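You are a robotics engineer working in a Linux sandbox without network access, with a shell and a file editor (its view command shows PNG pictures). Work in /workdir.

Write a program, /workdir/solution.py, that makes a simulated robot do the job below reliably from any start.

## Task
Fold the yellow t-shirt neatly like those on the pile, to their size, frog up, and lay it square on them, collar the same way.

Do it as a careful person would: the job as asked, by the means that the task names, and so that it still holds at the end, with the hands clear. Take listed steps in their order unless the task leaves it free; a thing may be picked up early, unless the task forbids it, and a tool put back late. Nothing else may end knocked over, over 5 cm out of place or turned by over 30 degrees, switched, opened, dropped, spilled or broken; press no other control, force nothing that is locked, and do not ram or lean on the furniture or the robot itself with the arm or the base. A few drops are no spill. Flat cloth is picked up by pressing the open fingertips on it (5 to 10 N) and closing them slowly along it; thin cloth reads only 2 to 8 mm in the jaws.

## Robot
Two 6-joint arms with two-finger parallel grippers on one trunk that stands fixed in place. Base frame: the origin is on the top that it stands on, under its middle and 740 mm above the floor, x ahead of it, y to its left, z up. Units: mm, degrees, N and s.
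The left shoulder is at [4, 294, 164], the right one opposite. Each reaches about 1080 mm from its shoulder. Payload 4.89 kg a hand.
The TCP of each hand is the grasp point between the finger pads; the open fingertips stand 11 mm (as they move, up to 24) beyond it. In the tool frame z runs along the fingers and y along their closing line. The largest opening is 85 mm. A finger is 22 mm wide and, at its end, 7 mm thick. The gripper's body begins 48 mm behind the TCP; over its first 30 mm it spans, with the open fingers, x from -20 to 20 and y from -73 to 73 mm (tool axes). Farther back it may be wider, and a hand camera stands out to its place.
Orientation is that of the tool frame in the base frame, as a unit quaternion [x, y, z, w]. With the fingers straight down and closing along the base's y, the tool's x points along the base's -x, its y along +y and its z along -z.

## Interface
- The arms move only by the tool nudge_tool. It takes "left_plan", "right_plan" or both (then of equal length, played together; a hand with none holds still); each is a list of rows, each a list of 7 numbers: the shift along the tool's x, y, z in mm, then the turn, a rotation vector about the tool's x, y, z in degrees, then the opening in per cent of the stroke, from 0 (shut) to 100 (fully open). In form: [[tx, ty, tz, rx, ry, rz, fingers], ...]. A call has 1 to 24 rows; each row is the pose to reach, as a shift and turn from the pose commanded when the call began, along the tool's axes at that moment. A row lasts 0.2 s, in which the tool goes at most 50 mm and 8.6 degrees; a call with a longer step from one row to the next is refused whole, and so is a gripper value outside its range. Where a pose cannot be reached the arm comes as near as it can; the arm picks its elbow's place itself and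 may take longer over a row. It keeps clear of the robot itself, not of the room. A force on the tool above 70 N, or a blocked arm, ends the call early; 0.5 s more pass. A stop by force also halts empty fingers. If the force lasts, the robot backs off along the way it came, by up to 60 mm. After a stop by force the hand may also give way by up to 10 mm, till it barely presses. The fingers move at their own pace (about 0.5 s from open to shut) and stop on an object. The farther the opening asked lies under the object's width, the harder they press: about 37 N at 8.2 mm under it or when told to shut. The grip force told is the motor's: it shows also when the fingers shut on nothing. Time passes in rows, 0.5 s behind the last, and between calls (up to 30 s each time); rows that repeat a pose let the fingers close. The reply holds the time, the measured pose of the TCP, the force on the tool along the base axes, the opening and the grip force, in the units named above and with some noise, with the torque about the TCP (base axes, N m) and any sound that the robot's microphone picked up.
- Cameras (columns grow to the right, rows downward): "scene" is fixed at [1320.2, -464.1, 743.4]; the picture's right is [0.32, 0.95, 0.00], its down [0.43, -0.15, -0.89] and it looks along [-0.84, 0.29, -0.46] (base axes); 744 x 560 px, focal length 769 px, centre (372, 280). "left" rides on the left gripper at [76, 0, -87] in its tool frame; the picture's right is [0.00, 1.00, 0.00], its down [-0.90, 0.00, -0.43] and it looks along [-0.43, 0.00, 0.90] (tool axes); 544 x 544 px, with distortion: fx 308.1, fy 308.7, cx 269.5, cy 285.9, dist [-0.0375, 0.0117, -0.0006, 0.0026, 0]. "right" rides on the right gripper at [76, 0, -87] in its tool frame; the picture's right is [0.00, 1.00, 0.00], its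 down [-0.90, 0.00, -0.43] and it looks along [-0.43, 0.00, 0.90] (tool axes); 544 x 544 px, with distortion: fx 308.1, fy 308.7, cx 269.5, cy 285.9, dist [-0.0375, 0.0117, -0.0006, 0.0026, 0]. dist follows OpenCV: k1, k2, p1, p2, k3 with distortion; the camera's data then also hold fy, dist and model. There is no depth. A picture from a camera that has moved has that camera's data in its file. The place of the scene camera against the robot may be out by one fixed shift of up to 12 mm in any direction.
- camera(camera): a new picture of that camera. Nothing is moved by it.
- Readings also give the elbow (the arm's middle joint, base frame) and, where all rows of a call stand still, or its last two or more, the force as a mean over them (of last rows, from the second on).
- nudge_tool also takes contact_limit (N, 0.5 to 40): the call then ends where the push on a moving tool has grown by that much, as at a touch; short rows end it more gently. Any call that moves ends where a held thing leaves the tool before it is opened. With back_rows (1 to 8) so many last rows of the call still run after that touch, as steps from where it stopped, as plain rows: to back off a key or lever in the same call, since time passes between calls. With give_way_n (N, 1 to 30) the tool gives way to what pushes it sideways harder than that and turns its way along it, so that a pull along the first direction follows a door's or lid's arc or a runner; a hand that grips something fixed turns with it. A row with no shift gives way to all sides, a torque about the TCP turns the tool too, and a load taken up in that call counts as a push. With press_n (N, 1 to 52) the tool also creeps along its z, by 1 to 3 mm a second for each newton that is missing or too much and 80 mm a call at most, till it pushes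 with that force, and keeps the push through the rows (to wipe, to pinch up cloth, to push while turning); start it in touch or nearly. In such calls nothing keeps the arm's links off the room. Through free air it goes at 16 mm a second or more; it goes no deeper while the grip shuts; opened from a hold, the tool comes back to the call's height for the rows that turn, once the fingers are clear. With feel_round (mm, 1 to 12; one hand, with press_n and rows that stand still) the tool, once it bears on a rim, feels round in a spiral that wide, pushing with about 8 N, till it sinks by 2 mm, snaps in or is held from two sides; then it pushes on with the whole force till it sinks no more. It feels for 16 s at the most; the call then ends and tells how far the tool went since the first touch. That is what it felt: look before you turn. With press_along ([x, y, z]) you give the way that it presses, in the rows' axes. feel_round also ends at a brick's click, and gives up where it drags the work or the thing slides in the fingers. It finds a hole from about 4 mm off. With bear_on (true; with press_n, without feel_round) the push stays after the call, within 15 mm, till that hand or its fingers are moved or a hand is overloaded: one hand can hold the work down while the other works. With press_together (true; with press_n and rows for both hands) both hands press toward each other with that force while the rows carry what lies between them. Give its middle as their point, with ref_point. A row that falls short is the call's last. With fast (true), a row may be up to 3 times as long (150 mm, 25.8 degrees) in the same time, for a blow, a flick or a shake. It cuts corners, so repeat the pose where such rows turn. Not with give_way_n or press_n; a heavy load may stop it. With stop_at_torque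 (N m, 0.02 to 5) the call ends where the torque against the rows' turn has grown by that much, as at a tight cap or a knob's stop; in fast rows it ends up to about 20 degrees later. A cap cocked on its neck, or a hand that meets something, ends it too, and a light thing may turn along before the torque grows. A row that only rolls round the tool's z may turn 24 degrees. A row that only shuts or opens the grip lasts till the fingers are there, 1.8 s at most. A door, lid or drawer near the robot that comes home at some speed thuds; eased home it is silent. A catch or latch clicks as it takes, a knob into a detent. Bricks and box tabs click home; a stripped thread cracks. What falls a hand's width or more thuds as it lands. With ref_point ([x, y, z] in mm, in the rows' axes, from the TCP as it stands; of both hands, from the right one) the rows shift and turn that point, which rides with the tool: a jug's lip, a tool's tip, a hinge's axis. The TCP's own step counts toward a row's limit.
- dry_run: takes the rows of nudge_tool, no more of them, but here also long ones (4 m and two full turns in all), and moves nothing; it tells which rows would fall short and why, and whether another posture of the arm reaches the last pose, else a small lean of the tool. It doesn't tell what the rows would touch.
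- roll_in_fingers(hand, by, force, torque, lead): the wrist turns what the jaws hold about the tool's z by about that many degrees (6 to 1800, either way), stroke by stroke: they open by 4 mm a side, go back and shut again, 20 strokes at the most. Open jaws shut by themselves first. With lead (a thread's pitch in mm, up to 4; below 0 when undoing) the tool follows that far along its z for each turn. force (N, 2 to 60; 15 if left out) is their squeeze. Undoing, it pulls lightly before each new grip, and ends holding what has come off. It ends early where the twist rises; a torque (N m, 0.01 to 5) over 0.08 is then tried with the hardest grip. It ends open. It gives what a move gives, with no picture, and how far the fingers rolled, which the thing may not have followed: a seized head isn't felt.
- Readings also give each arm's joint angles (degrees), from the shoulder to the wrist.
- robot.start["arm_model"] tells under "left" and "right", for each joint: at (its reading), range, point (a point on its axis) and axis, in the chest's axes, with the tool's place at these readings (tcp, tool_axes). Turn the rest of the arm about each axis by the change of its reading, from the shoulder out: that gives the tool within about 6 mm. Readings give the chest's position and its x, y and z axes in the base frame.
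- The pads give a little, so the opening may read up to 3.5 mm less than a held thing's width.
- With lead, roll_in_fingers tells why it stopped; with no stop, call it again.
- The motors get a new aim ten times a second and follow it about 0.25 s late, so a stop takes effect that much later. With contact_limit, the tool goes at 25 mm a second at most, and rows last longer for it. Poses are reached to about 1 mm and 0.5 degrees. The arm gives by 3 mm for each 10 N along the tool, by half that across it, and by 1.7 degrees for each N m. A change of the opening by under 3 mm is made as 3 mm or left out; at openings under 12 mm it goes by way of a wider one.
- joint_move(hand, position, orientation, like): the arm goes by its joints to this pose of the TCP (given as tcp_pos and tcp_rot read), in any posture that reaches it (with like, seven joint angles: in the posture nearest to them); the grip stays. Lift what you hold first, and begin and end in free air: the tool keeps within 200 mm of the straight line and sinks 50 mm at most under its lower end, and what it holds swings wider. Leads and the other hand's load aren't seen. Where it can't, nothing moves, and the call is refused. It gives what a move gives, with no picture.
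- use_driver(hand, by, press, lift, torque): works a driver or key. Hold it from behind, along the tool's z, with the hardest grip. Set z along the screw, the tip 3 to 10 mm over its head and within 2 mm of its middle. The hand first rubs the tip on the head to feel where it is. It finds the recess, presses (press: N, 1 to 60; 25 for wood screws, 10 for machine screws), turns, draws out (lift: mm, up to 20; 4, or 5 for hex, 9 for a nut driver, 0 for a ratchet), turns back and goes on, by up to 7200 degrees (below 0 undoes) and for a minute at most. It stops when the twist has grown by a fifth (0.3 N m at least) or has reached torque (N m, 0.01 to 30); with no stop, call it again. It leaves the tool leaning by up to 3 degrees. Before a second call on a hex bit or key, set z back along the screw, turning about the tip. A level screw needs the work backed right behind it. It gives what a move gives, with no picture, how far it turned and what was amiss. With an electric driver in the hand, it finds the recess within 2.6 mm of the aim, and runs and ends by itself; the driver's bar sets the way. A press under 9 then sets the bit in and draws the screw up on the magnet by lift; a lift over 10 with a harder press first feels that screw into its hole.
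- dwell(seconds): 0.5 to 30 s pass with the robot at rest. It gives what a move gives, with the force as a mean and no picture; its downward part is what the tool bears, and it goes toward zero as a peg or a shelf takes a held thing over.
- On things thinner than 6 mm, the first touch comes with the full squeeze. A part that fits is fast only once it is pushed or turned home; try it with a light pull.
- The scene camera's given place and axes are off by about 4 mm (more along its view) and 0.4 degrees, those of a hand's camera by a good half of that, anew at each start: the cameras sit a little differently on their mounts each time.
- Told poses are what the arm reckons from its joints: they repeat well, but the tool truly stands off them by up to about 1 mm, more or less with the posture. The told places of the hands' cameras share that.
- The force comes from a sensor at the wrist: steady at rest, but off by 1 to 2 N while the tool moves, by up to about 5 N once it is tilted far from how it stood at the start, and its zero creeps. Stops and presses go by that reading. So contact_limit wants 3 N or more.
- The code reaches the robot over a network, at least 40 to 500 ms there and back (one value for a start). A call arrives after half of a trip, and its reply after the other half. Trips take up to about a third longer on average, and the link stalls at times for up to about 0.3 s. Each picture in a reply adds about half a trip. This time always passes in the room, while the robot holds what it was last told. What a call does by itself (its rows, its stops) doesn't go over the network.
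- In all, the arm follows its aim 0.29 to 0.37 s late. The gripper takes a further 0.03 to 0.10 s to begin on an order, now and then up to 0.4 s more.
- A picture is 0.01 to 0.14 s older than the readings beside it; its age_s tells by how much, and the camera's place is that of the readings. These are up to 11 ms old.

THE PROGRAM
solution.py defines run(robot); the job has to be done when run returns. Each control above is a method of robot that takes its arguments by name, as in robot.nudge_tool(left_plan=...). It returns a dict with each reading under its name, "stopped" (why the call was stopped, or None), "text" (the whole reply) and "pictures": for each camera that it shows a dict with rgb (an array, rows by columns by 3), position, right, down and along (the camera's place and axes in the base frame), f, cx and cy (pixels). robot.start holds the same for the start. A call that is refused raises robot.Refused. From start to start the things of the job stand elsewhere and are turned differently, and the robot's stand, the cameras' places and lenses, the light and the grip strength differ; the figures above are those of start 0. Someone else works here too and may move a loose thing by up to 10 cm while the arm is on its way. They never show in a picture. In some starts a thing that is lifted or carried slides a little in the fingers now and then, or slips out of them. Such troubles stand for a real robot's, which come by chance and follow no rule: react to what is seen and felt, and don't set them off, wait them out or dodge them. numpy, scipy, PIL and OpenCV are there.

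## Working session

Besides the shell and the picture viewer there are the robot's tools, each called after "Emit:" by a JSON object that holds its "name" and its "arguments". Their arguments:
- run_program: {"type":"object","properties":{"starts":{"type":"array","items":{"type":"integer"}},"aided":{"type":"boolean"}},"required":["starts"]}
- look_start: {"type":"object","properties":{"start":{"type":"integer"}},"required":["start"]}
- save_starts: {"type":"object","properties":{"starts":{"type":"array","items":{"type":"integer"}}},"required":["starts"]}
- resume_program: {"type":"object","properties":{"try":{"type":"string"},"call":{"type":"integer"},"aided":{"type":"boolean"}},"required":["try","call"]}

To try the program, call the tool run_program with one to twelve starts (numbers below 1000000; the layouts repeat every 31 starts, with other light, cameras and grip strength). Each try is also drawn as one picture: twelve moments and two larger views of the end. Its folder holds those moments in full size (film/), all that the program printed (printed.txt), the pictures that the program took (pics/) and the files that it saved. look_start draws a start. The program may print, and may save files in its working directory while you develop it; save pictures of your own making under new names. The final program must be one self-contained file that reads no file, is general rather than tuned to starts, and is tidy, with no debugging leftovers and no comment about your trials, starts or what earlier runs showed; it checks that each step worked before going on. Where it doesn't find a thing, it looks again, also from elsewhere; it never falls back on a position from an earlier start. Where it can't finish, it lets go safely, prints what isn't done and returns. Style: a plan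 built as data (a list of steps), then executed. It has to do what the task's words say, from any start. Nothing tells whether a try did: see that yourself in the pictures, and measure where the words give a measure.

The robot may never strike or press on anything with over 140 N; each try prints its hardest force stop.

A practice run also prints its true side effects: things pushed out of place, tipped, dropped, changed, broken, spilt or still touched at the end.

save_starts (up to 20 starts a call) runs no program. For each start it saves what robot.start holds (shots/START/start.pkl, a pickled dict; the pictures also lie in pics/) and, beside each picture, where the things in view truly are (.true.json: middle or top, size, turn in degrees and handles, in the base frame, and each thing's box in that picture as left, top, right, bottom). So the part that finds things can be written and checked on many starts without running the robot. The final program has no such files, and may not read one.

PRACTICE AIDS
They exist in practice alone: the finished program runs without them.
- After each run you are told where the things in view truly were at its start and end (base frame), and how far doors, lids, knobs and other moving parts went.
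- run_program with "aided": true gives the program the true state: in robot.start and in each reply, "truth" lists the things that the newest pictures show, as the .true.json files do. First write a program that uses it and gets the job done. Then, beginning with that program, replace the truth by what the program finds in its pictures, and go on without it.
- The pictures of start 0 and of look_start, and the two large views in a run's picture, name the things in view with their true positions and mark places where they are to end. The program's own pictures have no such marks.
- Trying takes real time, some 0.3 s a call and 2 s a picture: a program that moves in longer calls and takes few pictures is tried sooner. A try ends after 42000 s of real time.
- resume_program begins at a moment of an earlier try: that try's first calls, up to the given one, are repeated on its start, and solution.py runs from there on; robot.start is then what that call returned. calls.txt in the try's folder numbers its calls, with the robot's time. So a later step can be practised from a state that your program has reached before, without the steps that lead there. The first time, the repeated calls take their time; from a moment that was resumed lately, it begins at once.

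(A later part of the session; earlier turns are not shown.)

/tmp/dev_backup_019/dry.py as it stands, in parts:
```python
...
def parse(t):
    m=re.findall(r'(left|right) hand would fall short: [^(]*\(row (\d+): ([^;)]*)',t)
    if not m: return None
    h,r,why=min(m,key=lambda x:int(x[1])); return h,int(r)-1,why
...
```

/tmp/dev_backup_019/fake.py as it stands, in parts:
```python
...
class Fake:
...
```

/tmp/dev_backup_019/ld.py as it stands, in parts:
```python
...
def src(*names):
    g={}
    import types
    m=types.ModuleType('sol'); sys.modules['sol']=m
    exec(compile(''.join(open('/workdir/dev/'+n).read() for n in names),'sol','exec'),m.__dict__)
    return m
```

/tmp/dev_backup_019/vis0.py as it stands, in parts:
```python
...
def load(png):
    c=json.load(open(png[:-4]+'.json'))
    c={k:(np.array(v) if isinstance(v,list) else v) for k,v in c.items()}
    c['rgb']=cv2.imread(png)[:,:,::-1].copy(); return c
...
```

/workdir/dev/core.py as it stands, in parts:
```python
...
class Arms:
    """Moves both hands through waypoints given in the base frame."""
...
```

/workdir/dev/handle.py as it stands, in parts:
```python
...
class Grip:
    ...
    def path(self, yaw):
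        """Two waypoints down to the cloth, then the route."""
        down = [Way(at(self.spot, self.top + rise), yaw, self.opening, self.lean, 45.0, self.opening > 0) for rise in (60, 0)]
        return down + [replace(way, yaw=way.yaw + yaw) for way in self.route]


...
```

```bash
cd /workdir && cat dev/plan.py dev/devwrap.py dev/main.py dev/smoke.py dev/fake.py dev/t.py
```

```text
# ---------------------------------------------------------------- the plan

@dataclass
class Step:
    """Something to do, how to see that it is done, how often to try, and whether the shirt still lies fit for another try.

    A step that is only done at need is left out when the last look shows it done already."""
    name: str
    act: Callable
    done: Callable
    tries: int = 1
    fit_to_retry: Callable = lambda job: True
    at_need: bool = False


PLAN = [
    Step("find the pile", Job.survey, Job.knows_pile, 2),
    Step("spread the shirt face down", Job.spread, Job.lies_flat, 20),
    Step("fold in the first side", partial(Job.fold_side, sign=1), partial(Job.side_folded, sign=1), 3, Job.in_place),
    Step("fold in the second side", partial(Job.fold_side, sign=-1), partial(Job.side_folded, sign=-1), 3, Job.in_place),
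    Step("fold the hem up to the shoulders", Job.fold_half, Job.halved, 3, Job.in_place),
    Step("turn the shirt over onto the pile", Job.lay_on_pile, Job.on_pile, 3, lambda job: not job.laid and job.halved()),
    Step("smooth and square it on the pile", Job.smooth, Job.lies_neat, 8, partial(Job.on_pile, margin=85.0), at_need=True),
]
START_OVER_AT, ROUNDS = 1, 1


def carry_out(job, step):
    """Tries a step until a fresh look shows it done."""
    if step.at_need and step.done(job):
        return True
    for _ in range(step.tries):
        note("STEP", step.name)
        try:
            step.act(job)
        except Setback as setback:
            note("setback", setback)
            job.let_go()
        job.look()
        if step.done(job):
            return True
        if not step.fit_to_retry(job):
            break
    return False


def execute(job):
    """Goes through the plan, and spreads the shirt anew if a fold turns out badly; returns the steps that are not done."""
    index, rounds = 0, 1
    try:
        while index < len(PLAN):
            if carry_out(job, PLAN[index]):
                index += 1
            elif index > START_OVER_AT and rounds < ROUNDS:
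                index, rounds = START_OVER_AT, rounds + 1
            else:
                break
    except Setback as setback:
        print("Stopped: %s." % setback)
        job.let_go()
    return PLAN[index:]


def run(robot):
    left = execute(Job(robot))
    print("Not done: %s." % "; ".join(step.name for step in left) if left else "The shirt lies folded on the pile.")


import time, json
np.set_printoptions(precision=1, suppress=True, linewidth=200)
def note(*a):
    with open('log.txt','a') as f: print(*a,file=f)
class Logged:
    def __init__(s,robot): s.r=robot; s.start=robot.start; s.Refused=robot.Refused; s.n=0; s.t=robot.start.get('t',0)
    def nudge_tool(s,**kw):
        t0=time.time(); s.n+=1
        try: o=s.r.nudge_tool(**kw)
        except s.Refused as e: note(f'#{s.n} REFUSED',e,time.time()-t0); raise
        hs=[h for h in HANDS if h+'_plan' in kw]
        note(f"#{s.n} t={o['t']:.1f} (+{o['t']-s.t:.1f}) real={time.time()-t0:.0f} rows={len(kw[hs[0]+'_plan'])}",{k:v for k,v in kw.items() if not k.endswith('plan')} or '',o['stopped'] or '',*re.findall('.*out of reach.*',o['text']))
        s.t=o['t']
        for h in hs:
            ax=Rotation.from_quat(o[h+'_tcp_rot']).as_matrix(); y,l=yaw_and_lean(ax)
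            note(f"      {h} tip {np.array(o[h+'_tcp_pos'])+TIP*ax[:,2]} yaw {y:.0f} lean {l} F {o[h+'_force']} w {o[h+'_gripper_width']} gf {o[h+'_finger_force']}")
        return o
    def dwell(s,**kw):
        s.n+=1; note(f'#{s.n} dwell'); return s.r.dwell(**kw)
    def camera(s,**kw):
        s.n+=1; o=s.r.camera(**kw)
        tr=[x for x in o.get('truth',[]) or [] if x['name']=='yellow t-shirt']
        note(f"#{s.n} pic {kw['camera']}",json.dumps({k:v for k,v in tr[0].items() if k in('own_corners','lies_open','neck','top_z','centre','corners')}|{'pile':[x['centre'][:2]+[x['yaw']] for x in o['truth'] if x['name'].startswith('folded')]}) if tr else '')
        return o
_run=run
PLAN[1].fit_to_retry=lambda j:j.arms.reading['t']<200
_hold=Job.check_hold; EMPTY=[0]
def old_pinch(self,hands,force):
    self.send({hand: np.array([self.pose[hand].vector()] * 3 + [self.closed(hand, 0.0)]) for hand in hands}, press_n=force)
def check_hold(j,hands):
    try: _hold(j,hands)
    except Setback:
        EMPTY[0]+=1
        if EMPTY[0]==2: Arms.pinch=old_pinch; note('OLD PINCH')
        raise
Job.check_hold=check_hold
KINDS=[((-60,0),(-30,0),14),((-60,0),(0,30),14),((45,0),(0,-30),11),((0,0),(35,0),16),((-60,0),(0,-30),12),((0,0),(0,28),16)]
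def run(robot):
    note('wall',time.time())
    job=Job(Logged(robot)); left=execute(job)
    note('LEFT',[s.name for s in left]); print('left',[s.name for s in left])
    if len(left)<=1 and job.arms.reading['t']<300 and job.on_pile():
        k=int(job.pile.middle.sum())%3
        try:
            for p,d,h in (KINDS[k],KINDS[k+3]):
                note('PERTURB',p,d,h)
                job.stroke([(np.add(p,(0,a)),np.add(p,(0,a))+d) for a in (55.,-55.)],h); job.look(); job.strokes=0
                if not job.on_pile(85.): break
                note('RESULT',carry_out(job,replace(PLAN[-1],tries=4)))
        except Setback as e: note('setback',e); job.let_go()
    note('wall',time.time())
import sys; sys.path.insert(0,'/workdir/dev')
from fake import *
np.set_printoptions(precision=1,suppress=True,linewidth=250)
S=src("core.py","vision.py","handle.py","job.py","plan.py")
S.note=print
def P(run,n): return glob.glob(f'/workdir/runs/{run}_start27/pics/{n:03d}_*.png')[0]
seq=[P('008',n) for n in (2,3,6,7)]+[P('011',n) for n in (51,52,59,60,68,69,78,79,90,91)+(90,91)*6]
f=Fake(27)
def camera(camera):
    g=seq.pop(0); print('PIC',camera,g); assert camera in g
    return {'pictures':{camera:load(g)}}
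f.camera=camera
S.PLAN[1].act=lambda j:j.moves.append('hem'); S.Job.variant=dict(release=int(sys.argv[1]),heights=(16,13)); S.Arms.width=lambda s,h:max(6.,float(s.reading[h+'_gripper_width']))
S.run(f)
import sys; sys.path.insert(0,'/workdir/dev')
from ld import *
import numpy as np, cv2
from scipy.spatial.transform import Rotation as Rot
class Refused(Exception): pass
class Fake:
    Refused=Refused
    def __init__(s,n):
        s.start=pickle.load(open(f'/workdir/shots/{n}/start.pkl','rb')); s.o=dict(s.start); s.o['t']=0.; s.o['stopped']=None; s.o['text']=''; s.trace=[]
    def nudge_tool(s,**kw):
        o=dict(s.o)
        for h in ('left','right'):
            if h+'_plan' not in kw: continue
            P=np.array(kw[h+'_plan']); assert 1<=len(P)<=24
            Q=np.r_[np.zeros((1,6)),P[:,:6]]
            d=np.linalg.norm(np.diff(Q[:,:3],axis=0),axis=1); R=Rot.from_rotvec(Q[:,3:],degrees=True); a=np.degrees((R[:-1].inv()*R[1:]).magnitude())
            if d.max()>50 or a.max()>8.6: raise Refused(f'step {d.max():.1f} {a.max():.1f}')
            R0=Rot.from_quat(o[h+'_tcp_rot'])
            o[h+'_tcp_pos']=list(np.array(o[h+'_tcp_pos'])+R0.apply(P[-1,:3])); o[h+'_tcp_rot']=list((R0*R[-1]).as_quat())
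            o[h+'_gripper_width']=max(3.,P[-1,6]*.85); n=len(P)
        o['t']+=0.2*n+0.7; s.o=o; return o
    def dwell(s,seconds): return s.o
    def camera(s,camera): return {'pictures':{camera:None}}
def layouts():
    L={}
    known={0:(307,285,214),1:(163,-189,1),21:(286,-324,-31),22:(323,-313,-31),24:(254,-268,8),6:(284,313,202)}
    for n in range(31):
        T=[t for g in glob.glob(f'/workdir/shots/{n}/pics/*.true.json') for t in json.load(open(g))['things']]
        p=[t for t in T if t['name'].startswith('folded')]; sh=[t for t in T if t['name']=='yellow t-shirt']
        p=(*p[0]['centre'][:2],p[0]['yaw']+90) if p else known.get(n)
        B=n in (1,2,12,15,16,17,21,22,24,29,30)
        edge=700 if B or n in(27,28) else 545 if n in(7,20,26) else 600 if n==5 else 643
        L[n]=(p,sh[0] if sh else None,edge)
    return L
if __name__=='__main__':
    for n,(p,s,e) in layouts().items(): print(n,p,s and s['centre'],e)
import sys; sys.path.insert(0,'/workdir/dev')
from fake import *
from why import why
np.set_printoptions(precision=0,suppress=True,linewidth=250)
S=src("core.py","vision.py","handle.py","job.py")
out=[]; V_='-v' in sys.argv; args=[a for a in sys.argv[1:] if a.isdigit()]
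S.note=lambda *a: out.append(' '.join(map(str,a)))
def play(self,plan,**o):
    rows,room,c=plan
    if room<0: out.append('ROOM %.0f %s %s'%(room,o,{h:r[-1,:4] for h,r in rows.items()})+(why(S,rows,self.space) if V_ else ''))
    if '-l' in sys.argv: out.append('\n   '+' '.join(f'{h[0]}{r[-1]}' for h,r in rows.items()))
    e=self.send(rows,**o)
    if e: out.append('STOP '+e)
S.Arms.play=play
oa=S.assign
def assign(*a):
    r=oa(*a); out.append('r%.0f'%r[0])
    if r[0]<0 and V_:
        out.append(why(S,S.choose_leans(S.refine(r[2])[0],a[3])[0],a[3]))
    return r
S.assign=assign
class V: pass
for n,(p,sh,edge) in layouts().items():
    if p is None or (args and str(n) not in args): continue
    out.clear(); f=Fake(n); j=S.Job(f); t0=time.time()
    j.arms.move({h:[S.eye_over((400,240*S.SIDE[h]),560)] for h in S.HANDS})
    j.pile=S.Box(np.array(p[:2],float),p[2],214,182); j.side=np.sign(p[1]); j.edge=edge; j.arms.space.side[j.near]+=70
    if j.side<0: j.arms.space.front=788
    def park(name): j.arms.travel({h:[w] for h,w in j.parking().items()}); out.append('| '+name)
    pf=j.place_for; last=[]
    def place(*a):
        r=pf(*a); last[:]=r[0],S.heading(r[1]); return r
    j.place_for=place
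    full=lambda b: S.paint(S.shirt_points(b,np.r_[S.SHIRT,S.SHIRT[::-1]*[1,-1]]))
    def T(f,*a):
        try: f(*a)
        except S.Setback as e: out.append('SETBACK '+str(e))
    park('one'); j.shirt=S.paint(np.array(sh['corners'])[:,:2]); rim=S.outline(j.shirt)
    T(j.lay_by_one,S.Grip(*S.tip_grip(j.shirt,rim[np.linalg.norm(rim-sh['own_corners'][3][:2],axis=1).argmin()])))
    park('ends'); b=S.Box(last[0],last[1],0,0); j.shirt=S.paint(b.point(np.array([-195,-100,215,-100]),np.array([0,80,0,-80])))
    T(j.lay_by_ends,S.farthest_pair(j.shirt))
    def pose():
        a,b=[j.arms.pose[h].tip[:2] for h in S.HANDS]; return (a+b)/2,j.travel
    hem=lambda b:[b.point(-b.length/2,151),b.point(-b.length/2,-151)]
    short=lambda b:S.paint(b.point(np.array([-165,100,135,175,175,135,100,-165]),np.array([151,151,230,230,-230,-230,-151,-151])))
    b=S.Box(last[0],last[1],330,302); up=(n%2==1)!=('-u' in sys.argv); late='-late' in sys.argv
    j.face_up=lambda:up
    if late: j.shirt=short(b)
    else:
        m=1 if '-m' in sys.argv else -1
        j.shirt=S.paint(b.point(np.array([175,175,-40,-45,-160,-150,-70,175]),m*np.array([235,-235,-70,-100,-90,30,150,235])))
        park('sleeves'); T(j.lay_by_sleeves,S.sleeve_tips(j.shirt,j.travel)); m,t=pose(); up=False
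        b=S.Box(m-t*(165+12),S.heading(t),330,302); j.shirt=short(b); out.append('->%.0f'%b.angle)
    for k in range(5):
        park('hem'); T(j.lay_by_hem,hem(b)); m,t=pose(); b=S.Box(m-t*228,S.heading(-t),428,302); j.shirt=full(b); out.append('->%.0f'%b.angle)
        if up:
            park('top'); T(j.lay_by_shoulders,b); m,t=pose(); up=False
            b=S.Box(m-t*(365-214),S.heading(t),428,302); j.shirt=full(b); out.append('->%.0f'%b.angle)
        elif abs(S.wrap(b.angle-j.folding_heading()))<45: break
    park('SIDES %s %.0f'%(b.middle,b.angle))
    j.body=b; j.shirt=full(b); T(j.fold_side,1); park(''); T(j.fold_side,-1); park('half')
    j.shirt=S.paint(S.Box(b.middle,b.angle,420,180).corners()); T(j.fold_half); park('pile')
    j.shirt=S.paint(S.Box(b.point(92.),b.angle,240,180).corners()); j.arms.width=lambda h:6.
    T(j.lay_on_pile); park('uncurl'); j.offsets=lambda:[-5.,0.,0.]; j.curled=lambda:True
    T(j.smooth); j.curled=lambda:False
    for o in ([-20.,0.,0.],[25.,0.,0.],[0.,5.,-20.]): park('drag'); j.offsets=lambda:o; T(j.smooth)
    park('off'); j.shirt=None; j.laid=True; del j.face_up; T(j.spread); park('')
    print(n,np.array(p),edge,'t=%.0f'%(f.o['t']),' '.join(o for o in out if not o.startswith(('span','strip','packet','take','face','place','hem sides','MOVE','lags','stroke'))),flush=True)
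```

```bash
cd /workdir && cat dev/ld.py; ls runs | tail -14; ls runs/019_start93 runs/019_start93/pics | head -100; grep -E "STEP|MOVE|pic" runs/019_start93/log.txt | cut -c1-80
```

```text
import sys,glob,json,pickle,os,time; sys.path[:0]=['/workdir','/workdir/dev']
from vis0 import load, ortho
from montage import montage
def src(*names):
    g={}
    import types
    m=types.ModuleType('sol'); sys.modules['sol']=m
    exec(compile(''.join(open('/workdir/dev/'+n).read() for n in names),'sol','exec'),m.__dict__)
    return m
018_start88
018_start91
019_start100
019_start102
019_start103
019_start109
019_start113
019_start115
019_start93
019_start94
019_start95
019_start96
019_start98
019_start99
runs/019_start93:
calls.txt
film
film.png
log.txt
pics
printed.txt
solution.py

runs/019_start93/pics:
000_left.json
000_left.png
000_right.json
000_right.png
000_scene.json
000_scene.png
002_left.json
002_left.png
003_right.json
003_right.png
006_left.json
006_left.png
007_right.json
007_right.png
016_left.json
016_left.png
017_right.json
017_right.png
027_left.json
027_left.png
029_right.json
029_right.png
040_left.json
040_left.png
041_right.json
041_right.png
052_left.json
052_left.png
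053_right.json
053_right.png
062_left.json
062_left.png
063_right.json
063_right.png
071_left.json
071_left.png
072_right.json
072_right.png
079_left.json
079_left.png
080_right.json
080_right.png
089_left.json
089_left.png
090_right.json
090_right.png
092_left.json
092_left.png
093_right.json
093_right.png
STEP find the pile
#2 pic left {"centre": [414.0, -74.0, 26.0], "corners": [[291.0, -18.0, 8.0], [4
#3 pic right {"centre": [414.0, -74.0, 26.0], "corners": [[291.0, -18.0, 8.0], [
#5 pic left {"centre": [414.0, -74.0, 26.0], "corners": [[291.0, -18.0, 8.0], [4
#6 pic right {"centre": [414.0, -74.0, 26.0], "corners": [[291.0, -18.0, 8.0], [
STEP spread the shirt face down
MOVE one
#12 pic left {"centre": [421.0, -129.0, 13.0], "corners": [[340.0, -237.0, 14.0]
#13 pic right {"centre": [421.0, -129.0, 13.0], "corners": [[340.0, -237.0, 14.0
STEP spread the shirt face down
MOVE ends
#20 pic left {"centre": [502.0, -58.0, 7.0], "corners": [[338.0, -171.0, 18.0], 
#21 pic right {"centre": [502.0, -58.0, 7.0], "corners": [[338.0, -171.0, 18.0],
STEP spread the shirt face down
MOVE sleeves
#28 pic left {"centre": [427.0, -34.0, 7.0], "corners": [[215.0, 91.0, 8.0], [25
#29 pic right {"centre": [427.0, -34.0, 7.0], "corners": [[215.0, 91.0, 8.0], [2
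STEP spread the shirt face down
MOVE hem
#36 pic left {"centre": [420.0, -9.0, 5.0], "corners": [[194.0, 137.0, 4.0], [19
#37 pic right {"centre": [420.0, -9.0, 5.0], "corners": [[194.0, 137.0, 4.0], [1
STEP fold in the first side
#43 pic left {"centre": [419.0, -34.0, 6.0], "corners": [[192.0, 65.0, 7.0], [19
#44 pic right {"centre": [419.0, -34.0, 6.0], "corners": [[192.0, 65.0, 7.0], [1
STEP fold in the second side
#50 pic left {"centre": [418.0, -14.0, 8.0], "corners": [[191.0, 58.0, 8.0], [19
#51 pic right {"centre": [418.0, -14.0, 8.0], "corners": [[191.0, 58.0, 8.0], [1
STEP fold the hem up to the shoulders
#56 pic left {"centre": [488.0, -16.0, 14.0], "corners": [[392.0, 70.0, 25.0], [
#57 pic right {"centre": [488.0, -16.0, 14.0], "corners": [[392.0, 70.0, 25.0], 
STEP turn the shirt over onto the pile
#64 pic left {"centre": [308.0, 293.0, 57.0], "corners": [[179.0, 304.0, 57.0], 
#65 pic right {"centre": [308.0, 293.0, 57.0], "corners": [[179.0, 304.0, 57.0],
STEP smooth the shoulders
#67 pic left {"centre": [308.0, 293.0, 57.0], "corners": [[179.0, 304.0, 57.0], 
#68 pic right {"centre": [308.0, 293.0, 57.0], "corners": [[179.0, 304.0, 57.0],
```

```bash
cd /workdir && cat > dev/smoke.py <<'E'
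import sys; sys.path.insert(0,'/workdir/dev')
from fake import *
np.set_printoptions(precision=1,suppress=True,linewidth=250)
os.chdir('/tmp'); 
if os.path.exists('log.txt'): os.remove('log.txt')
run=sys.argv[1]; files=sys.argv[2:] or ["core.py","vision.py","handle.py","job.py","plan.py","devwrap.py","main.py"]
S=src(*files)
seq=[g for g in sorted(glob.glob(f'/workdir/runs/{run}/pics/*.png')) if not os.path.basename(g).startswith('000')]
seq+=seq[-2:]*30
f=Fake(int(run.split('start')[1])%31)
def camera(camera):
    g=seq.pop(0); print('PIC',camera,g); assert camera in g
    return {'pictures':{camera:load(g)}}
f.camera=camera
S.Arms.width=lambda s,h:max(6.,float(s.reading[h+'_gripper_width']))
t=time.process_time(); S.run(f); print('cpu',time.process_time()-t)
E
python3 dev/smoke.py 019_start93 2>&1 | tail -30; grep -v "^   " /tmp/log.txt | cut -c1-170
```

```text
PIC left /workdir/runs/019_start93/pics/002_left.png
PIC right /workdir/runs/019_start93/pics/003_right.png
PIC left /workdir/runs/019_start93/pics/006_left.png
PIC right /workdir/runs/019_start93/pics/007_right.png
PIC left /workdir/runs/019_start93/pics/016_left.png
PIC right /workdir/runs/019_start93/pics/017_right.png
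PIC left /workdir/runs/019_start93/pics/027_left.png
PIC right /workdir/runs/019_start93/pics/029_right.png
PIC left /workdir/runs/019_start93/pics/040_left.png
PIC right /workdir/runs/019_start93/pics/041_right.png
PIC left /workdir/runs/019_start93/pics/052_left.png
PIC right /workdir/runs/019_start93/pics/053_right.png
PIC left /workdir/runs/019_start93/pics/062_left.png
PIC right /workdir/runs/019_start93/pics/063_right.png
PIC left /workdir/runs/019_start93/pics/071_left.png
PIC right /workdir/runs/019_start93/pics/072_right.png
PIC left /workdir/runs/019_start93/pics/079_left.png
PIC right /workdir/runs/019_start93/pics/080_right.png
PIC left /workdir/runs/019_start93/pics/089_left.png
PIC right /workdir/runs/019_start93/pics/090_right.png
left []
PIC left /workdir/runs/019_start93/pics/092_left.png
PIC right /workdir/runs/019_start93/pics/093_right.png
PIC left /workdir/runs/019_start93/pics/092_left.png
PIC right /workdir/runs/019_start93/pics/093_right.png
cpu 22.892401867
wall 1798485192.0713954
STEP find the pile
#1 t=2.1 (+2.1) real=0 rows=7  
#2 pic left 
#3 pic right 
pile Box(middle=array([303.4, 289.2]), angle=-143.9640563702558, length=214.0, width=182.0) edge 645.0 Space(side={'left': 550.0, 'right': 620.0}, front=2000.0)
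#4 t=3.6 (+1.5) real=0 rows=4  
#5 pic left 
#6 pic right 
STEP spread the shirt face down
MOVE one
place [425. -80.] -95.0
take 1 room 10 {'right': (array([314.9, -21.2]), -31)}
#7 t=7.1 (+3.5) real=0 rows=14  
#8 t=8.6 (+1.5) real=0 rows=4 {'press_n': 7.0} 
#9 t=9.5 (+0.9) real=0 rows=1  
#10 t=12.6 (+3.1) real=0 rows=12  
#11 t=15.7 (+3.1) real=0 rows=12  
#12 t=18.8 (+3.1) real=0 rows=12  
#13 t=21.7 (+2.9) real=0 rows=11  
#14 pic left 
#15 pic right 
STEP spread the shirt face down
body None off inf hem None ends (array([ 398., -326.]), array([510.,  50.])) face up False
MOVE ends
place [430. -30.] 0.0
take 1 room 12 {'right': (array([ 405.2, -311.2]), 78), 'left': (array([506.3,  34.4]), 77)}
#16 t=25.0 (+3.3) real=0 rows=13  
#17 t=26.5 (+1.5) real=0 rows=4 {'press_n': 7.0} 
#18 t=27.4 (+0.9) real=0 rows=1  
#19 t=29.5 (+2.1) real=0 rows=7  
#20 t=31.6 (+2.1) real=0 rows=7  
#21 t=33.9 (+2.3) real=0 rows=8 {'contact_limit': 3.5} 
span 359.0589197171956 gained 66.94085855981228
#22 t=36.4 (+2.5) real=0 rows=9  
#23 t=38.7 (+2.3) real=0 rows=8  
#24 t=42.0 (+3.3) real=0 rows=13  
#25 pic left 
#26 pic right 
STEP spread the shirt face down
body None off inf hem None ends (array([ 344., -174.]), array([598., 180.])) face up True
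MOVE sleeves
place [410. -10.] 0.0
take 1 room 10 {'left': (array([313.7,  34.9]), -32), 'right': (array([ 591.3, -224.9]), -52)}
#27 t=45.3 (+3.3) real=0 rows=13  
#28 t=46.8 (+1.5) real=0 rows=4 {'press_n': 7.0} 
#29 t=47.7 (+0.9) real=0 rows=1  
#30 t=50.2 (+2.5) real=0 rows=9  
#31 t=52.7 (+2.5) real=0 rows=9  
#32 t=54.8 (+2.1) real=0 rows=7 {'contact_limit': 3.5} 
span 377.4660879381407 gained 48.53391379531098
#33 t=57.3 (+2.5) real=0 rows=9  
#34 t=59.6 (+2.3) real=0 rows=8  
#35 t=63.1 (+3.5) real=0 rows=14  
#36 pic left 
#37 pic right 
STEP spread the shirt face down
body Box(middle=array([388.2, -42.2]), angle=np.float64(7.4618366931696745), length=np.float64(316.98697052031605), width=np.float64(310.7619681660927)) off 12 hem (array
MOVE hem
place [410. -10.] 0.0
take 1 room 10 {'left': (array([231.2,  72.3]), -38), 'right': (array([ 269.3, -190.5]), 53)}
#38 t=66.6 (+3.5) real=0 rows=14  
#39 t=68.1 (+1.5) real=0 rows=4 {'press_n': 7.0} 
#40 t=69.0 (+0.9) real=0 rows=1  
#41 t=72.1 (+3.1) real=0 rows=12  
#42 t=75.2 (+3.1) real=0 rows=12  
#43 t=78.3 (+3.1) real=0 rows=12  
#44 t=81.4 (+3.1) real=0 rows=12  
#45 pic left 
#46 pic right 
flat? Box(middle=array([414.2, -11.6]), angle=np.float64(-1.1177384230234078), length=np.float64(434.8251708292286), width=np.float64(309.97598642028817)) off 3.4 sleeves
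STEP fold in the first side
take 1 room 22 {'right': (array([223.8, 111.9]), -1), 'left': (array([511.5, 155.8]), -1)}
#47 t=85.1 (+3.7) real=0 rows=15  
#48 t=86.6 (+1.5) real=0 rows=4 {'press_n': 7.0} 
#49 t=87.5 (+0.9) real=0 rows=1  
#50 t=90.4 (+2.9) real=0 rows=11  
#51 t=93.3 (+2.9) real=0 rows=11  
#52 t=96.6 (+3.3) real=0 rows=13  
#53 pic left 
#54 pic right 
profile 1 [-7. -9. -7. -5. -5. -4. -4. -4. -4. -3. -3. -3. -3. -3. -4. -4. -4. -4. -4. -5.]
STEP fold in the second side
take 1 room 15 {'left': (array([ 218.1, -129.1]), -1), 'right': (array([ 496.3, -179.1]), -1)}
#55 t=100.1 (+3.5) real=0 rows=14  
#56 t=101.6 (+1.5) real=0 rows=4 {'press_n': 7.0} 
#57 t=102.5 (+0.9) real=0 rows=1  
#58 t=105.6 (+3.1) real=0 rows=12  
#59 t=108.5 (+2.9) real=0 rows=11  
#60 t=111.4 (+2.9) real=0 rows=11  
#61 pic left 
#62 pic right 
profile -1 [-7. -7. -5. -1.  1.  1.  0.  0. -0. -0.  1.  1.  1.  1.  1.  0.  2.  2.  2. -0.]
STEP fold the hem up to the shoulders
hem sides (np.float64(74.63274089439508), np.float64(-84.30470381993663))
take 1 room 16 {'left': (array([215.8,  47.1]), -91), 'right': (array([214.5, -71.9]), 89)}
#63 t=115.5 (+4.1) real=0 rows=17  
#64 t=117.0 (+1.5) real=0 rows=4 {'press_n': 7.0} 
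#65 t=117.9 (+0.9) real=0 rows=1  
#66 t=120.2 (+2.3) real=0 rows=8  
#67 t=122.5 (+2.3) real=0 rows=8  
#68 t=126.0 (+3.5) real=0 rows=14  
#69 pic left 
#70 pic right 
halved -25.04754503983893 207.20651603151785 [ -5.  -5.  -7.  -9. -10. -10. -10. -10. -10. -10.  -1.  -1.   1.   1.   1.   0.   0.   2.   2.  -0.]
STEP turn the shirt over onto the pile
packet -25.04754503983893 207.20651603151785 -5.122535937301002 156.25406107135683 56.0
take 1 room 11 {'left': (array([578.6,  49.4]), -91), 'right': (array([571.2, -82.5]), 89)}
#71 t=129.7 (+3.7) real=0 rows=15  
#72 t=131.2 (+1.5) real=0 rows=4 {'press_n': 10.0} 
#73 t=132.1 (+0.9) real=0 rows=1  
#74 t=135.0 (+2.9) real=0 rows=11  
#75 t=137.9 (+2.9) real=0 rows=11  
#76 t=140.6 (+2.7) real=0 rows=10  
#77 t=143.3 (+2.7) real=0 rows=10  
#78 t=146.0 (+2.7) real=0 rows=10  
#79 t=150.3 (+4.3) real=0 rows=18  
#80 pic left 
slid -2
#81 pic right 
on pile [-1.7 -5.3] -2.429135676113077 -0.11008873347289239
on pile [-1.7 -5.3] -2.429135676113077 -0.11008873347289239
rough 0.045 0.033
offsets [-4.  0.  0.]
LEFT []
on pile [-1.7 -5.3] -2.429135676113077 -0.11008873347289239
PERTURB (-60, 0) (-30, 0) 14
stroke [[[-60.0, 55.0], [-90.0, 55.0]], [[-60.0, -55.0], [-90.0, -55.0]]] 14
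take 1 room 17 {'right': (array([381.6, 278.7]), 124), 'left': (array([319.9, 369.7]), -56)}
#82 t=155.0 (+4.7) real=0 rows=20  
#83 t=157.1 (+2.1) real=0 rows=7  
#84 t=161.4 (+4.3) real=0 rows=18  
#85 pic left 
slid -2
#86 pic right 
on pile [-1.8 -5.2] -2.5524160191075964 -0.11008873347289239
on pile [-1.8 -5.2] -2.5524160191075964 -0.11008873347289239
rough 0.046 0.033
offsets [-4.  0.  0.]
RESULT True
PERTURB (0, 0) (35, 0) 16
stroke [[[0.0, 55.0], [35.0, 55.0]], [[0.0, -55.0], [35.0, -55.0]]] 16
take 1 room 13 {'right': (array([332., 245.]), 124), 'left': (array([270.2, 336. ]), -56)}
#87 t=166.1 (+4.7) real=0 rows=20  
#88 t=168.2 (+2.1) real=0 rows=7  
#89 t=172.3 (+4.1) real=0 rows=17  
#90 pic left 
slid -2
#91 pic right 
on pile [-1.8 -5.2] -2.5524160191075964 -0.11008873347289239
on pile [-1.8 -5.2] -2.5524160191075964 -0.11008873347289239
rough 0.046 0.033
offsets [-4.  0.  0.]
RESULT True
wall 1798485217.120251
```

```bash
cd /workdir && ./mk.sh core.py vision.py handle.py job.py plan.py devwrap.py main.py && python3 -c "import ast;ast.parse(open('solution.py').read())" && mkdir -p /tmp/dev_backup_020 && cp dev/*.py /tmp/dev_backup_020/
```

```text
(no output)
```

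Emit:
{"name": "run_program", "arguments": {"starts": [124,127,128,130,131,133,150,125,140,145,146,136], "aided": true}}

```text
start 124: the program ran to its end; ended at 322 s after 108 calls; force stops 0; side effects: none; picture: runs/020_start124/film.png
truly, at the start (base frame, mm): yellow t-shirt middle [414.0, -74.0, 26.0], its own corners (two of the hem, then the upper outer ends) [[395.0, -73.0, 1.0], [445.0, -117.0, 1.0], [477.0, -145.0, 5.0], [329.0, -24.0, 1.0]], the middle of its top edge [450.0, -183.0, 1.0], 24% lying open; empty portion cup middle [534.0, -584.0, 15.0], turned 90.0 degrees; empty portion cup middle [590.0, -610.0, 15.0], turned 90.0 degrees; empty portion cup middle [450.0, -616.0, 15.0], turned 90.0 degrees; folded yellow t-shirt middle [299.0, 287.0, 31.0], turned 125.0 degrees; empty baking case middle [580.0, -720.0, 15.0], turned 90.0 degrees; empty baking case middle [488.0, -706.0, 15.0], turned 90.0 degrees; folded yellow t-shirt middle [297.0, 298.0, 10.0], turned 122.0 degrees; sprinkle dish middle [320.0, -620.0, 23.0], turned 90.0 degrees
truly, at the end (base frame, mm): yellow t-shirt middle [313.0, 292.0, 56.0], its own corners (two of the hem, then the upper outer ends) [[274.0, 213.0, 57.0], [238.0, 298.0, 53.0], [325.0, 237.0, 67.0], [311.0, 228.0, 60.0]], the middle of its top edge [212.0, 249.0, 49.0], 26% lying open; folded yellow t-shirt middle [299.0, 287.0, 31.0], turned 125.0 degrees; folded yellow t-shirt middle [297.0, 298.0, 10.0], turned 122.0 degrees
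left []

start 127: the program ran to its end; ended at 308 s after 121 calls; force stops 0; side effects: none; picture: runs/020_start127/film.png
truly, at the start (base frame, mm): yellow t-shirt middle [345.0, -120.0, 26.0], its own corners (two of the hem, then the upper outer ends) [[327.0, -114.0, 1.0], [363.0, -170.0, 1.0], [387.0, -206.0, 5.0], [276.0, -49.0, 1.0]], the middle of its top edge [350.0, -235.0, 1.0], 24% lying open; empty portion cup middle [534.0, -584.0, 15.0], turned 90.0 degrees; empty portion cup middle [590.0, -610.0, 15.0], turned 90.0 degrees; empty portion cup middle [450.0, -616.0, 15.0], turned 90.0 degrees; empty baking case middle [488.0, -706.0, 15.0], turned 90.0 degrees; empty baking case middle [580.0, -720.0, 15.0], turned 90.0 degrees; sprinkle dish middle [320.0, -620.0, 23.0], turned 90.0 degrees; empty baking case middle [396.0, -732.0, 15.0], turned 90.0 degrees; folded yellow t-shirt middle [342.0, 301.0, 31.0], turned 70.0 degrees
truly, at the end (base frame, mm): yellow t-shirt middle [371.0, 272.0, 54.0], its own corners (two of the hem, then the upper outer ends) [[277.0, 289.0, 43.0], [411.0, 161.0, 2.0], [354.0, 297.0, 43.0], [355.0, 284.0, 54.0]], the middle of its top edge [257.0, 328.0, 43.0], 28% lying open; folded yellow t-shirt middle [345.0, 306.0, 31.0], turned 75.0 degrees; folded yellow t-shirt middle [349.0, 314.0, 10.0], turned 72.0 degrees
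left ['smooth and square it on the pile']

start 128: the program ran to its end; ended at 269 s after 89 calls; force stops 0; side effects: none; picture: runs/020_start128/film.png
truly, at the start (base frame, mm): yellow t-shirt middle [410.0, -81.0, 26.0], its own corners (two of the hem, then the upper outer ends) [[395.0, -69.0, 1.0], [408.0, -135.0, 1.0], [416.0, -176.0, 5.0], [372.0, 10.0, 1.0]], the middle of its top edge [371.0, -190.0, 1.0], 24% lying open; empty portion cup middle [534.0, -584.0, 15.0], turned 90.0 degrees; empty portion cup middle [590.0, -610.0, 15.0], turned 90.0 degrees; empty portion cup middle [450.0, -616.0, 15.0], turned 90.0 degrees; empty baking case middle [488.0, -706.0, 15.0], turned 90.0 degrees
truly, at the end (base frame, mm): yellow t-shirt middle [315.0, 292.0, 55.0], its own corners (two of the hem, then the upper outer ends) [[216.0, 304.0, 51.0], [235.0, 332.0, 57.0], [328.0, 269.0, 62.0], [303.0, 348.0, 51.0]], the middle of its top edge [220.0, 329.0, 58.0], 24% lying open; folded yellow t-shirt middle [309.0, 293.0, 31.0], turned 72.0 degrees; folded yellow t-shirt middle [314.0, 299.0, 10.0], turned 69.0 degrees
left []

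start 130: the program ran to its end; ended at 237 s after 84 calls; force stops 0; side effects: none; picture: runs/020_start130/film.png
truly, at the start (base frame, mm): yellow t-shirt middle [366.0, -32.0, 26.0], its own corners (two of the hem, then the upper outer ends) [[348.0, -29.0, 1.0], [391.0, -80.0, 1.0], [418.0, -112.0, 5.0], [289.0, 29.0, 1.0]], the middle of its top edge [386.0, -146.0, 1.0], 24% lying open; empty portion cup middle [534.0, -584.0, 15.0], turned 90.0 degrees; empty portion cup middle [590.0, -610.0, 15.0], turned 90.0 degrees; empty portion cup middle [450.0, -616.0, 15.0], turned 90.0 degrees; empty baking case middle [488.0, -706.0, 15.0], turned 90.0 degrees; sprinkle dish middle [320.0, -620.0, 23.0], turned 90.0 degrees; empty baking case middle [580.0, -720.0, 15.0], turned 90.0 degrees
truly, at the end (base frame, mm): yellow t-shirt middle [285.0, 330.0, 55.0], its own corners (two of the hem, then the upper outer ends) [[221.0, 279.0, 55.0], [192.0, 293.0, 58.0], [295.0, 288.0, 64.0], [342.0, 321.0, 55.0]], the middle of its top edge [185.0, 294.0, 62.0], 25% lying open; folded yellow t-shirt middle [277.0, 322.0, 31.0], turned 114.0 degrees; folded yellow t-shirt middle [275.0, 331.0, 10.0], turned 112.0 degrees
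left []

start 131: the program ran to its end; ended at 220 s after 84 calls; force stops 0; side effects: none; picture: runs/020_start131/film.png
truly, at the start (base frame, mm): yellow t-shirt middle [281.0, -149.0, 26.0], its own corners (two of the hem, then the upper outer ends) [[265.0, -139.0, 1.0], [287.0, -202.0, 1.0], [302.0, -241.0, 5.0], [230.0, -64.0, 1.0]], the middle of its top edge [260.0, -262.0, 1.0], 24% lying open; empty portion cup middle [434.0, -584.0, 15.0], turned 90.0 degrees; empty portion cup middle [490.0, -610.0, 15.0], turned 90.0 degrees; empty portion cup middle [350.0, -616.0, 15.0], turned 90.0 degrees; empty baking case middle [480.0, -720.0, 15.0], turned 90.0 degrees; empty baking case middle [388.0, -706.0, 15.0], turned 90.0 degrees; sprinkle dish middle [220.0, -620.0, 23.0], turned 90.0 degrees; empty baking case middle [296.0, -732.0, 15.0], turned 90.0 degrees
truly, at the end (base frame, mm): yellow t-shirt middle [331.0, -87.0, 8.0], its own corners (two of the hem, then the upper outer ends) [[134.0, -118.0, 8.0], [107.0, -74.0, 18.0], [433.0, -135.0, 11.0], [407.0, -47.0, 20.0]], the middle of its top edge [529.0, -86.0, 2.0], 51% lying open; folded yellow t-shirt middle [212.0, 213.0, 31.0], turned 65.0 degrees; folded yellow t-shirt middle [218.0, 215.0, 10.0], turned 63.0 degrees
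left ['fold the hem up to the shoulders', 'turn the shirt over onto the pile', 'smooth and square it on the pile']

start 133: the program ran to its end; ended at 206 s after 75 calls; force stops 0; side effects: none; picture: runs/020_start133/film.png
truly, at the start (base frame, mm): yellow t-shirt middle [369.0, -109.0, 26.0], its own corners (two of the hem, then the upper outer ends) [[350.0, -109.0, 1.0], [401.0, -152.0, 1.0], [433.0, -179.0, 5.0], [282.0, -61.0, 1.0]], the middle of its top edge [407.0, -218.0, 1.0], 24% lying open; empty portion cup middle [534.0, -584.0, 15.0], turned 90.0 degrees; folded yellow t-shirt middle [462.0, 188.0, 31.0], turned 90.0 degrees; empty portion cup middle [590.0, -610.0, 15.0], turned 90.0 degrees; empty portion cup middle [450.0, -616.0, 15.0], turned 90.0 degrees; folded yellow t-shirt middle [463.0, 197.0, 10.0], turned 87.0 degrees; sprinkle dish middle [320.0, -620.0, 23.0], turned 90.0 degrees; empty baking case middle [488.0, -706.0, 15.0], turned 90.0 degrees; empty baking case middle [580.0, -720.0, 15.0], turned 90.0 degrees
truly, at the end (base frame, mm): yellow t-shirt middle [441.0, -158.0, 5.0], its own corners (two of the hem, then the upper outer ends) [[189.0, -271.0, 10.0], [246.0, 37.0, 2.0], [530.0, 18.0, 3.0], [498.0, -337.0, 3.0]], the middle of its top edge [637.0, -191.0, 2.0], 91% lying open; folded yellow t-shirt middle [462.0, 188.0, 31.0], turned 90.0 degrees; folded yellow t-shirt middle [463.0, 197.0, 10.0], turned 87.0 degrees
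left ['spread the shirt face down', 'fold in the first side', 'fold in the second side', 'fold the hem up to the shoulders', 'turn the shirt over onto the pile', 'smooth and square it on the pile']

start 150: the program ran to its end; ended at 204 s after 113 calls; force stops 0; side effects: none; picture: runs/020_start150/film.png
truly, at the start (base frame, mm): yellow t-shirt middle [288.0, -64.0, 26.0], its own corners (two of the hem, then the upper outer ends) [[269.0, -61.0, 1.0], [314.0, -110.0, 1.0], [343.0, -141.0, 5.0], [208.0, -5.0, 1.0]], the middle of its top edge [312.0, -176.0, 1.0], 24% lying open; empty portion cup middle [434.0, -584.0, 15.0], turned 90.0 degrees; empty portion cup middle [490.0, -610.0, 15.0], turned 90.0 degrees; empty portion cup middle [350.0, -616.0, 15.0], turned 90.0 degrees; folded yellow t-shirt middle [330.0, 169.0, 31.0], turned 113.0 degrees; folded yellow t-shirt middle [328.0, 178.0, 10.0], turned 111.0 degrees; empty baking case middle [388.0, -706.0, 15.0], turned 90.0 degrees; sprinkle dish middle [220.0, -620.0, 23.0], turned 90.0 degrees; empty baking case middle [480.0, -720.0, 15.0], turned 90.0 degrees; empty baking case middle [296.0, -732.0, 15.0], turned 90.0 degrees
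truly, at the end (base frame, mm): yellow t-shirt middle [126.0, -166.0, 20.0], its own corners (two of the hem, then the upper outer ends) [[88.0, -68.0, 39.0], [152.0, 36.0, 2.0], [132.0, -72.0, 1.0], [119.0, -331.0, 42.0]], the middle of its top edge [118.0, -214.0, 15.0], 32% lying open; folded yellow t-shirt middle [330.0, 169.0, 31.0], turned 113.0 degrees; folded yellow t-shirt middle [328.0, 178.0, 10.0], turned 111.0 degrees
left ['spread the shirt face down', 'fold in the first side', 'fold in the second side', 'fold the hem up to the shoulders', 'turn the shirt over onto the pile', 'smooth and square it on the pile']

start 125: the simulator could not run this start; take another

start 140: the program ran to its end; ended at 313 s after 114 calls; force stops 0; side effects: none; picture: runs/020_start140/film.png
truly, at the start (base frame, mm): yellow t-shirt middle [223.0, 47.0, 26.0], its own corners (two of the hem, then the upper outer ends) [[239.0, 37.0, 1.0], [216.0, 100.0, 1.0], [201.0, 139.0, 5.0], [275.0, -37.0, 1.0]], the middle of its top edge [244.0, 160.0, 1.0], 24% lying open; lid middle [590.0, 645.0, 66.0], turned -90.0 degrees; take-home box middle [590.0, 645.0, 34.0], turned -90.0 degrees; sprinkle dish middle [280.0, 620.0, 23.0], turned -90.0 degrees
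truly, at the end (base frame, mm): yellow t-shirt middle [212.0, -206.0, 55.0], its own corners (two of the hem, then the upper outer ends) [[304.0, -215.0, 57.0], [275.0, -270.0, 54.0], [218.0, -206.0, 74.0], [217.0, -188.0, 49.0]], the middle of its top edge [314.0, -243.0, 44.0], 26% lying open; folded yellow t-shirt middle [225.0, -222.0, 31.0], turned -115.0 degrees; folded yellow t-shirt middle [218.0, -224.0, 10.0], turned -117.0 degrees
left []

start 145: the simulator could not run this start; take another

start 146: the program ran to its end; ended at 356 s after 139 calls; force stops 0; side effects: none; picture: runs/020_start146/film.png
truly, at the start (base frame, mm): yellow t-shirt middle [245.0, 144.0, 26.0], its own corners (two of the hem, then the upper outer ends) [[264.0, 139.0, 1.0], [223.0, 192.0, 1.0], [197.0, 226.0, 5.0], [320.0, 79.0, 1.0]], the middle of its top edge [231.0, 258.0, 1.0], 24% lying open; lid middle [590.0, 645.0, 66.0], turned -90.0 degrees; take-home box middle [590.0, 645.0, 34.0], turned -90.0 degrees; sprinkle dish middle [280.0, 620.0, 23.0], turned -90.0 degrees; side plate middle [370.0, 760.0, 10.0], turned -90.0 degrees; teaspoon middle [566.0, 793.0, 7.0], turned -4.0 degrees
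truly, at the end (base frame, mm): yellow t-shirt middle [321.0, -318.0, 55.0], its own corners (two of the hem, then the upper outer ends) [[473.0, -324.0, 28.0], [384.0, -373.0, 50.0], [301.0, -331.0, 64.0], [302.0, -360.0, 57.0]], the middle of its top edge [391.0, -392.0, 59.0], 28% lying open; folded yellow t-shirt middle [319.0, -312.0, 31.0], turned -124.0 degrees; folded yellow t-shirt middle [311.0, -314.0, 10.0], turned -127.0 degrees
left ['smooth and square it on the pile']

start 136: the program ran to its end; ended at 272 s after 101 calls; force stops 0; side effects: none; picture: runs/020_start136/film.png
truly, at the start (base frame, mm): yellow t-shirt middle [249.0, 74.0, 26.0], its own corners (two of the hem, then the upper outer ends) [[263.0, 62.0, 1.0], [252.0, 128.0, 1.0], [245.0, 169.0, 5.0], [283.0, -18.0, 1.0]], the middle of its top edge [291.0, 182.0, 1.0], 24% lying open; lid middle [590.0, 645.0, 66.0], turned -90.0 degrees; take-home box middle [590.0, 645.0, 34.0], turned -90.0 degrees; sprinkle dish middle [280.0, 620.0, 23.0], turned -90.0 degrees; folded yellow t-shirt middle [313.0, -224.0, 31.0], turned -66.0 degrees; folded yellow t-shirt middle [315.0, -233.0, 10.0], turned -69.0 degrees; side plate middle [370.0, 760.0, 10.0], turned -90.0 degrees; teaspoon middle [566.0, 793.0, 7.0], turned -4.0 degrees
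truly, at the end (base frame, mm): yellow t-shirt middle [289.0, -234.0, 61.0], its own corners (two of the hem, then the upper outer ends) [[343.0, -227.0, 43.0], [384.0, -250.0, 43.0], [317.0, -191.0, 70.0], [347.0, -240.0, 61.0]], the middle of its top edge [390.0, -176.0, 43.0], 25% lying open; folded yellow t-shirt middle [313.0, -224.0, 31.0], turned -66.0 degrees; folded yellow t-shirt middle [315.0, -233.0, 10.0], turned -69.0 degrees
left []
```

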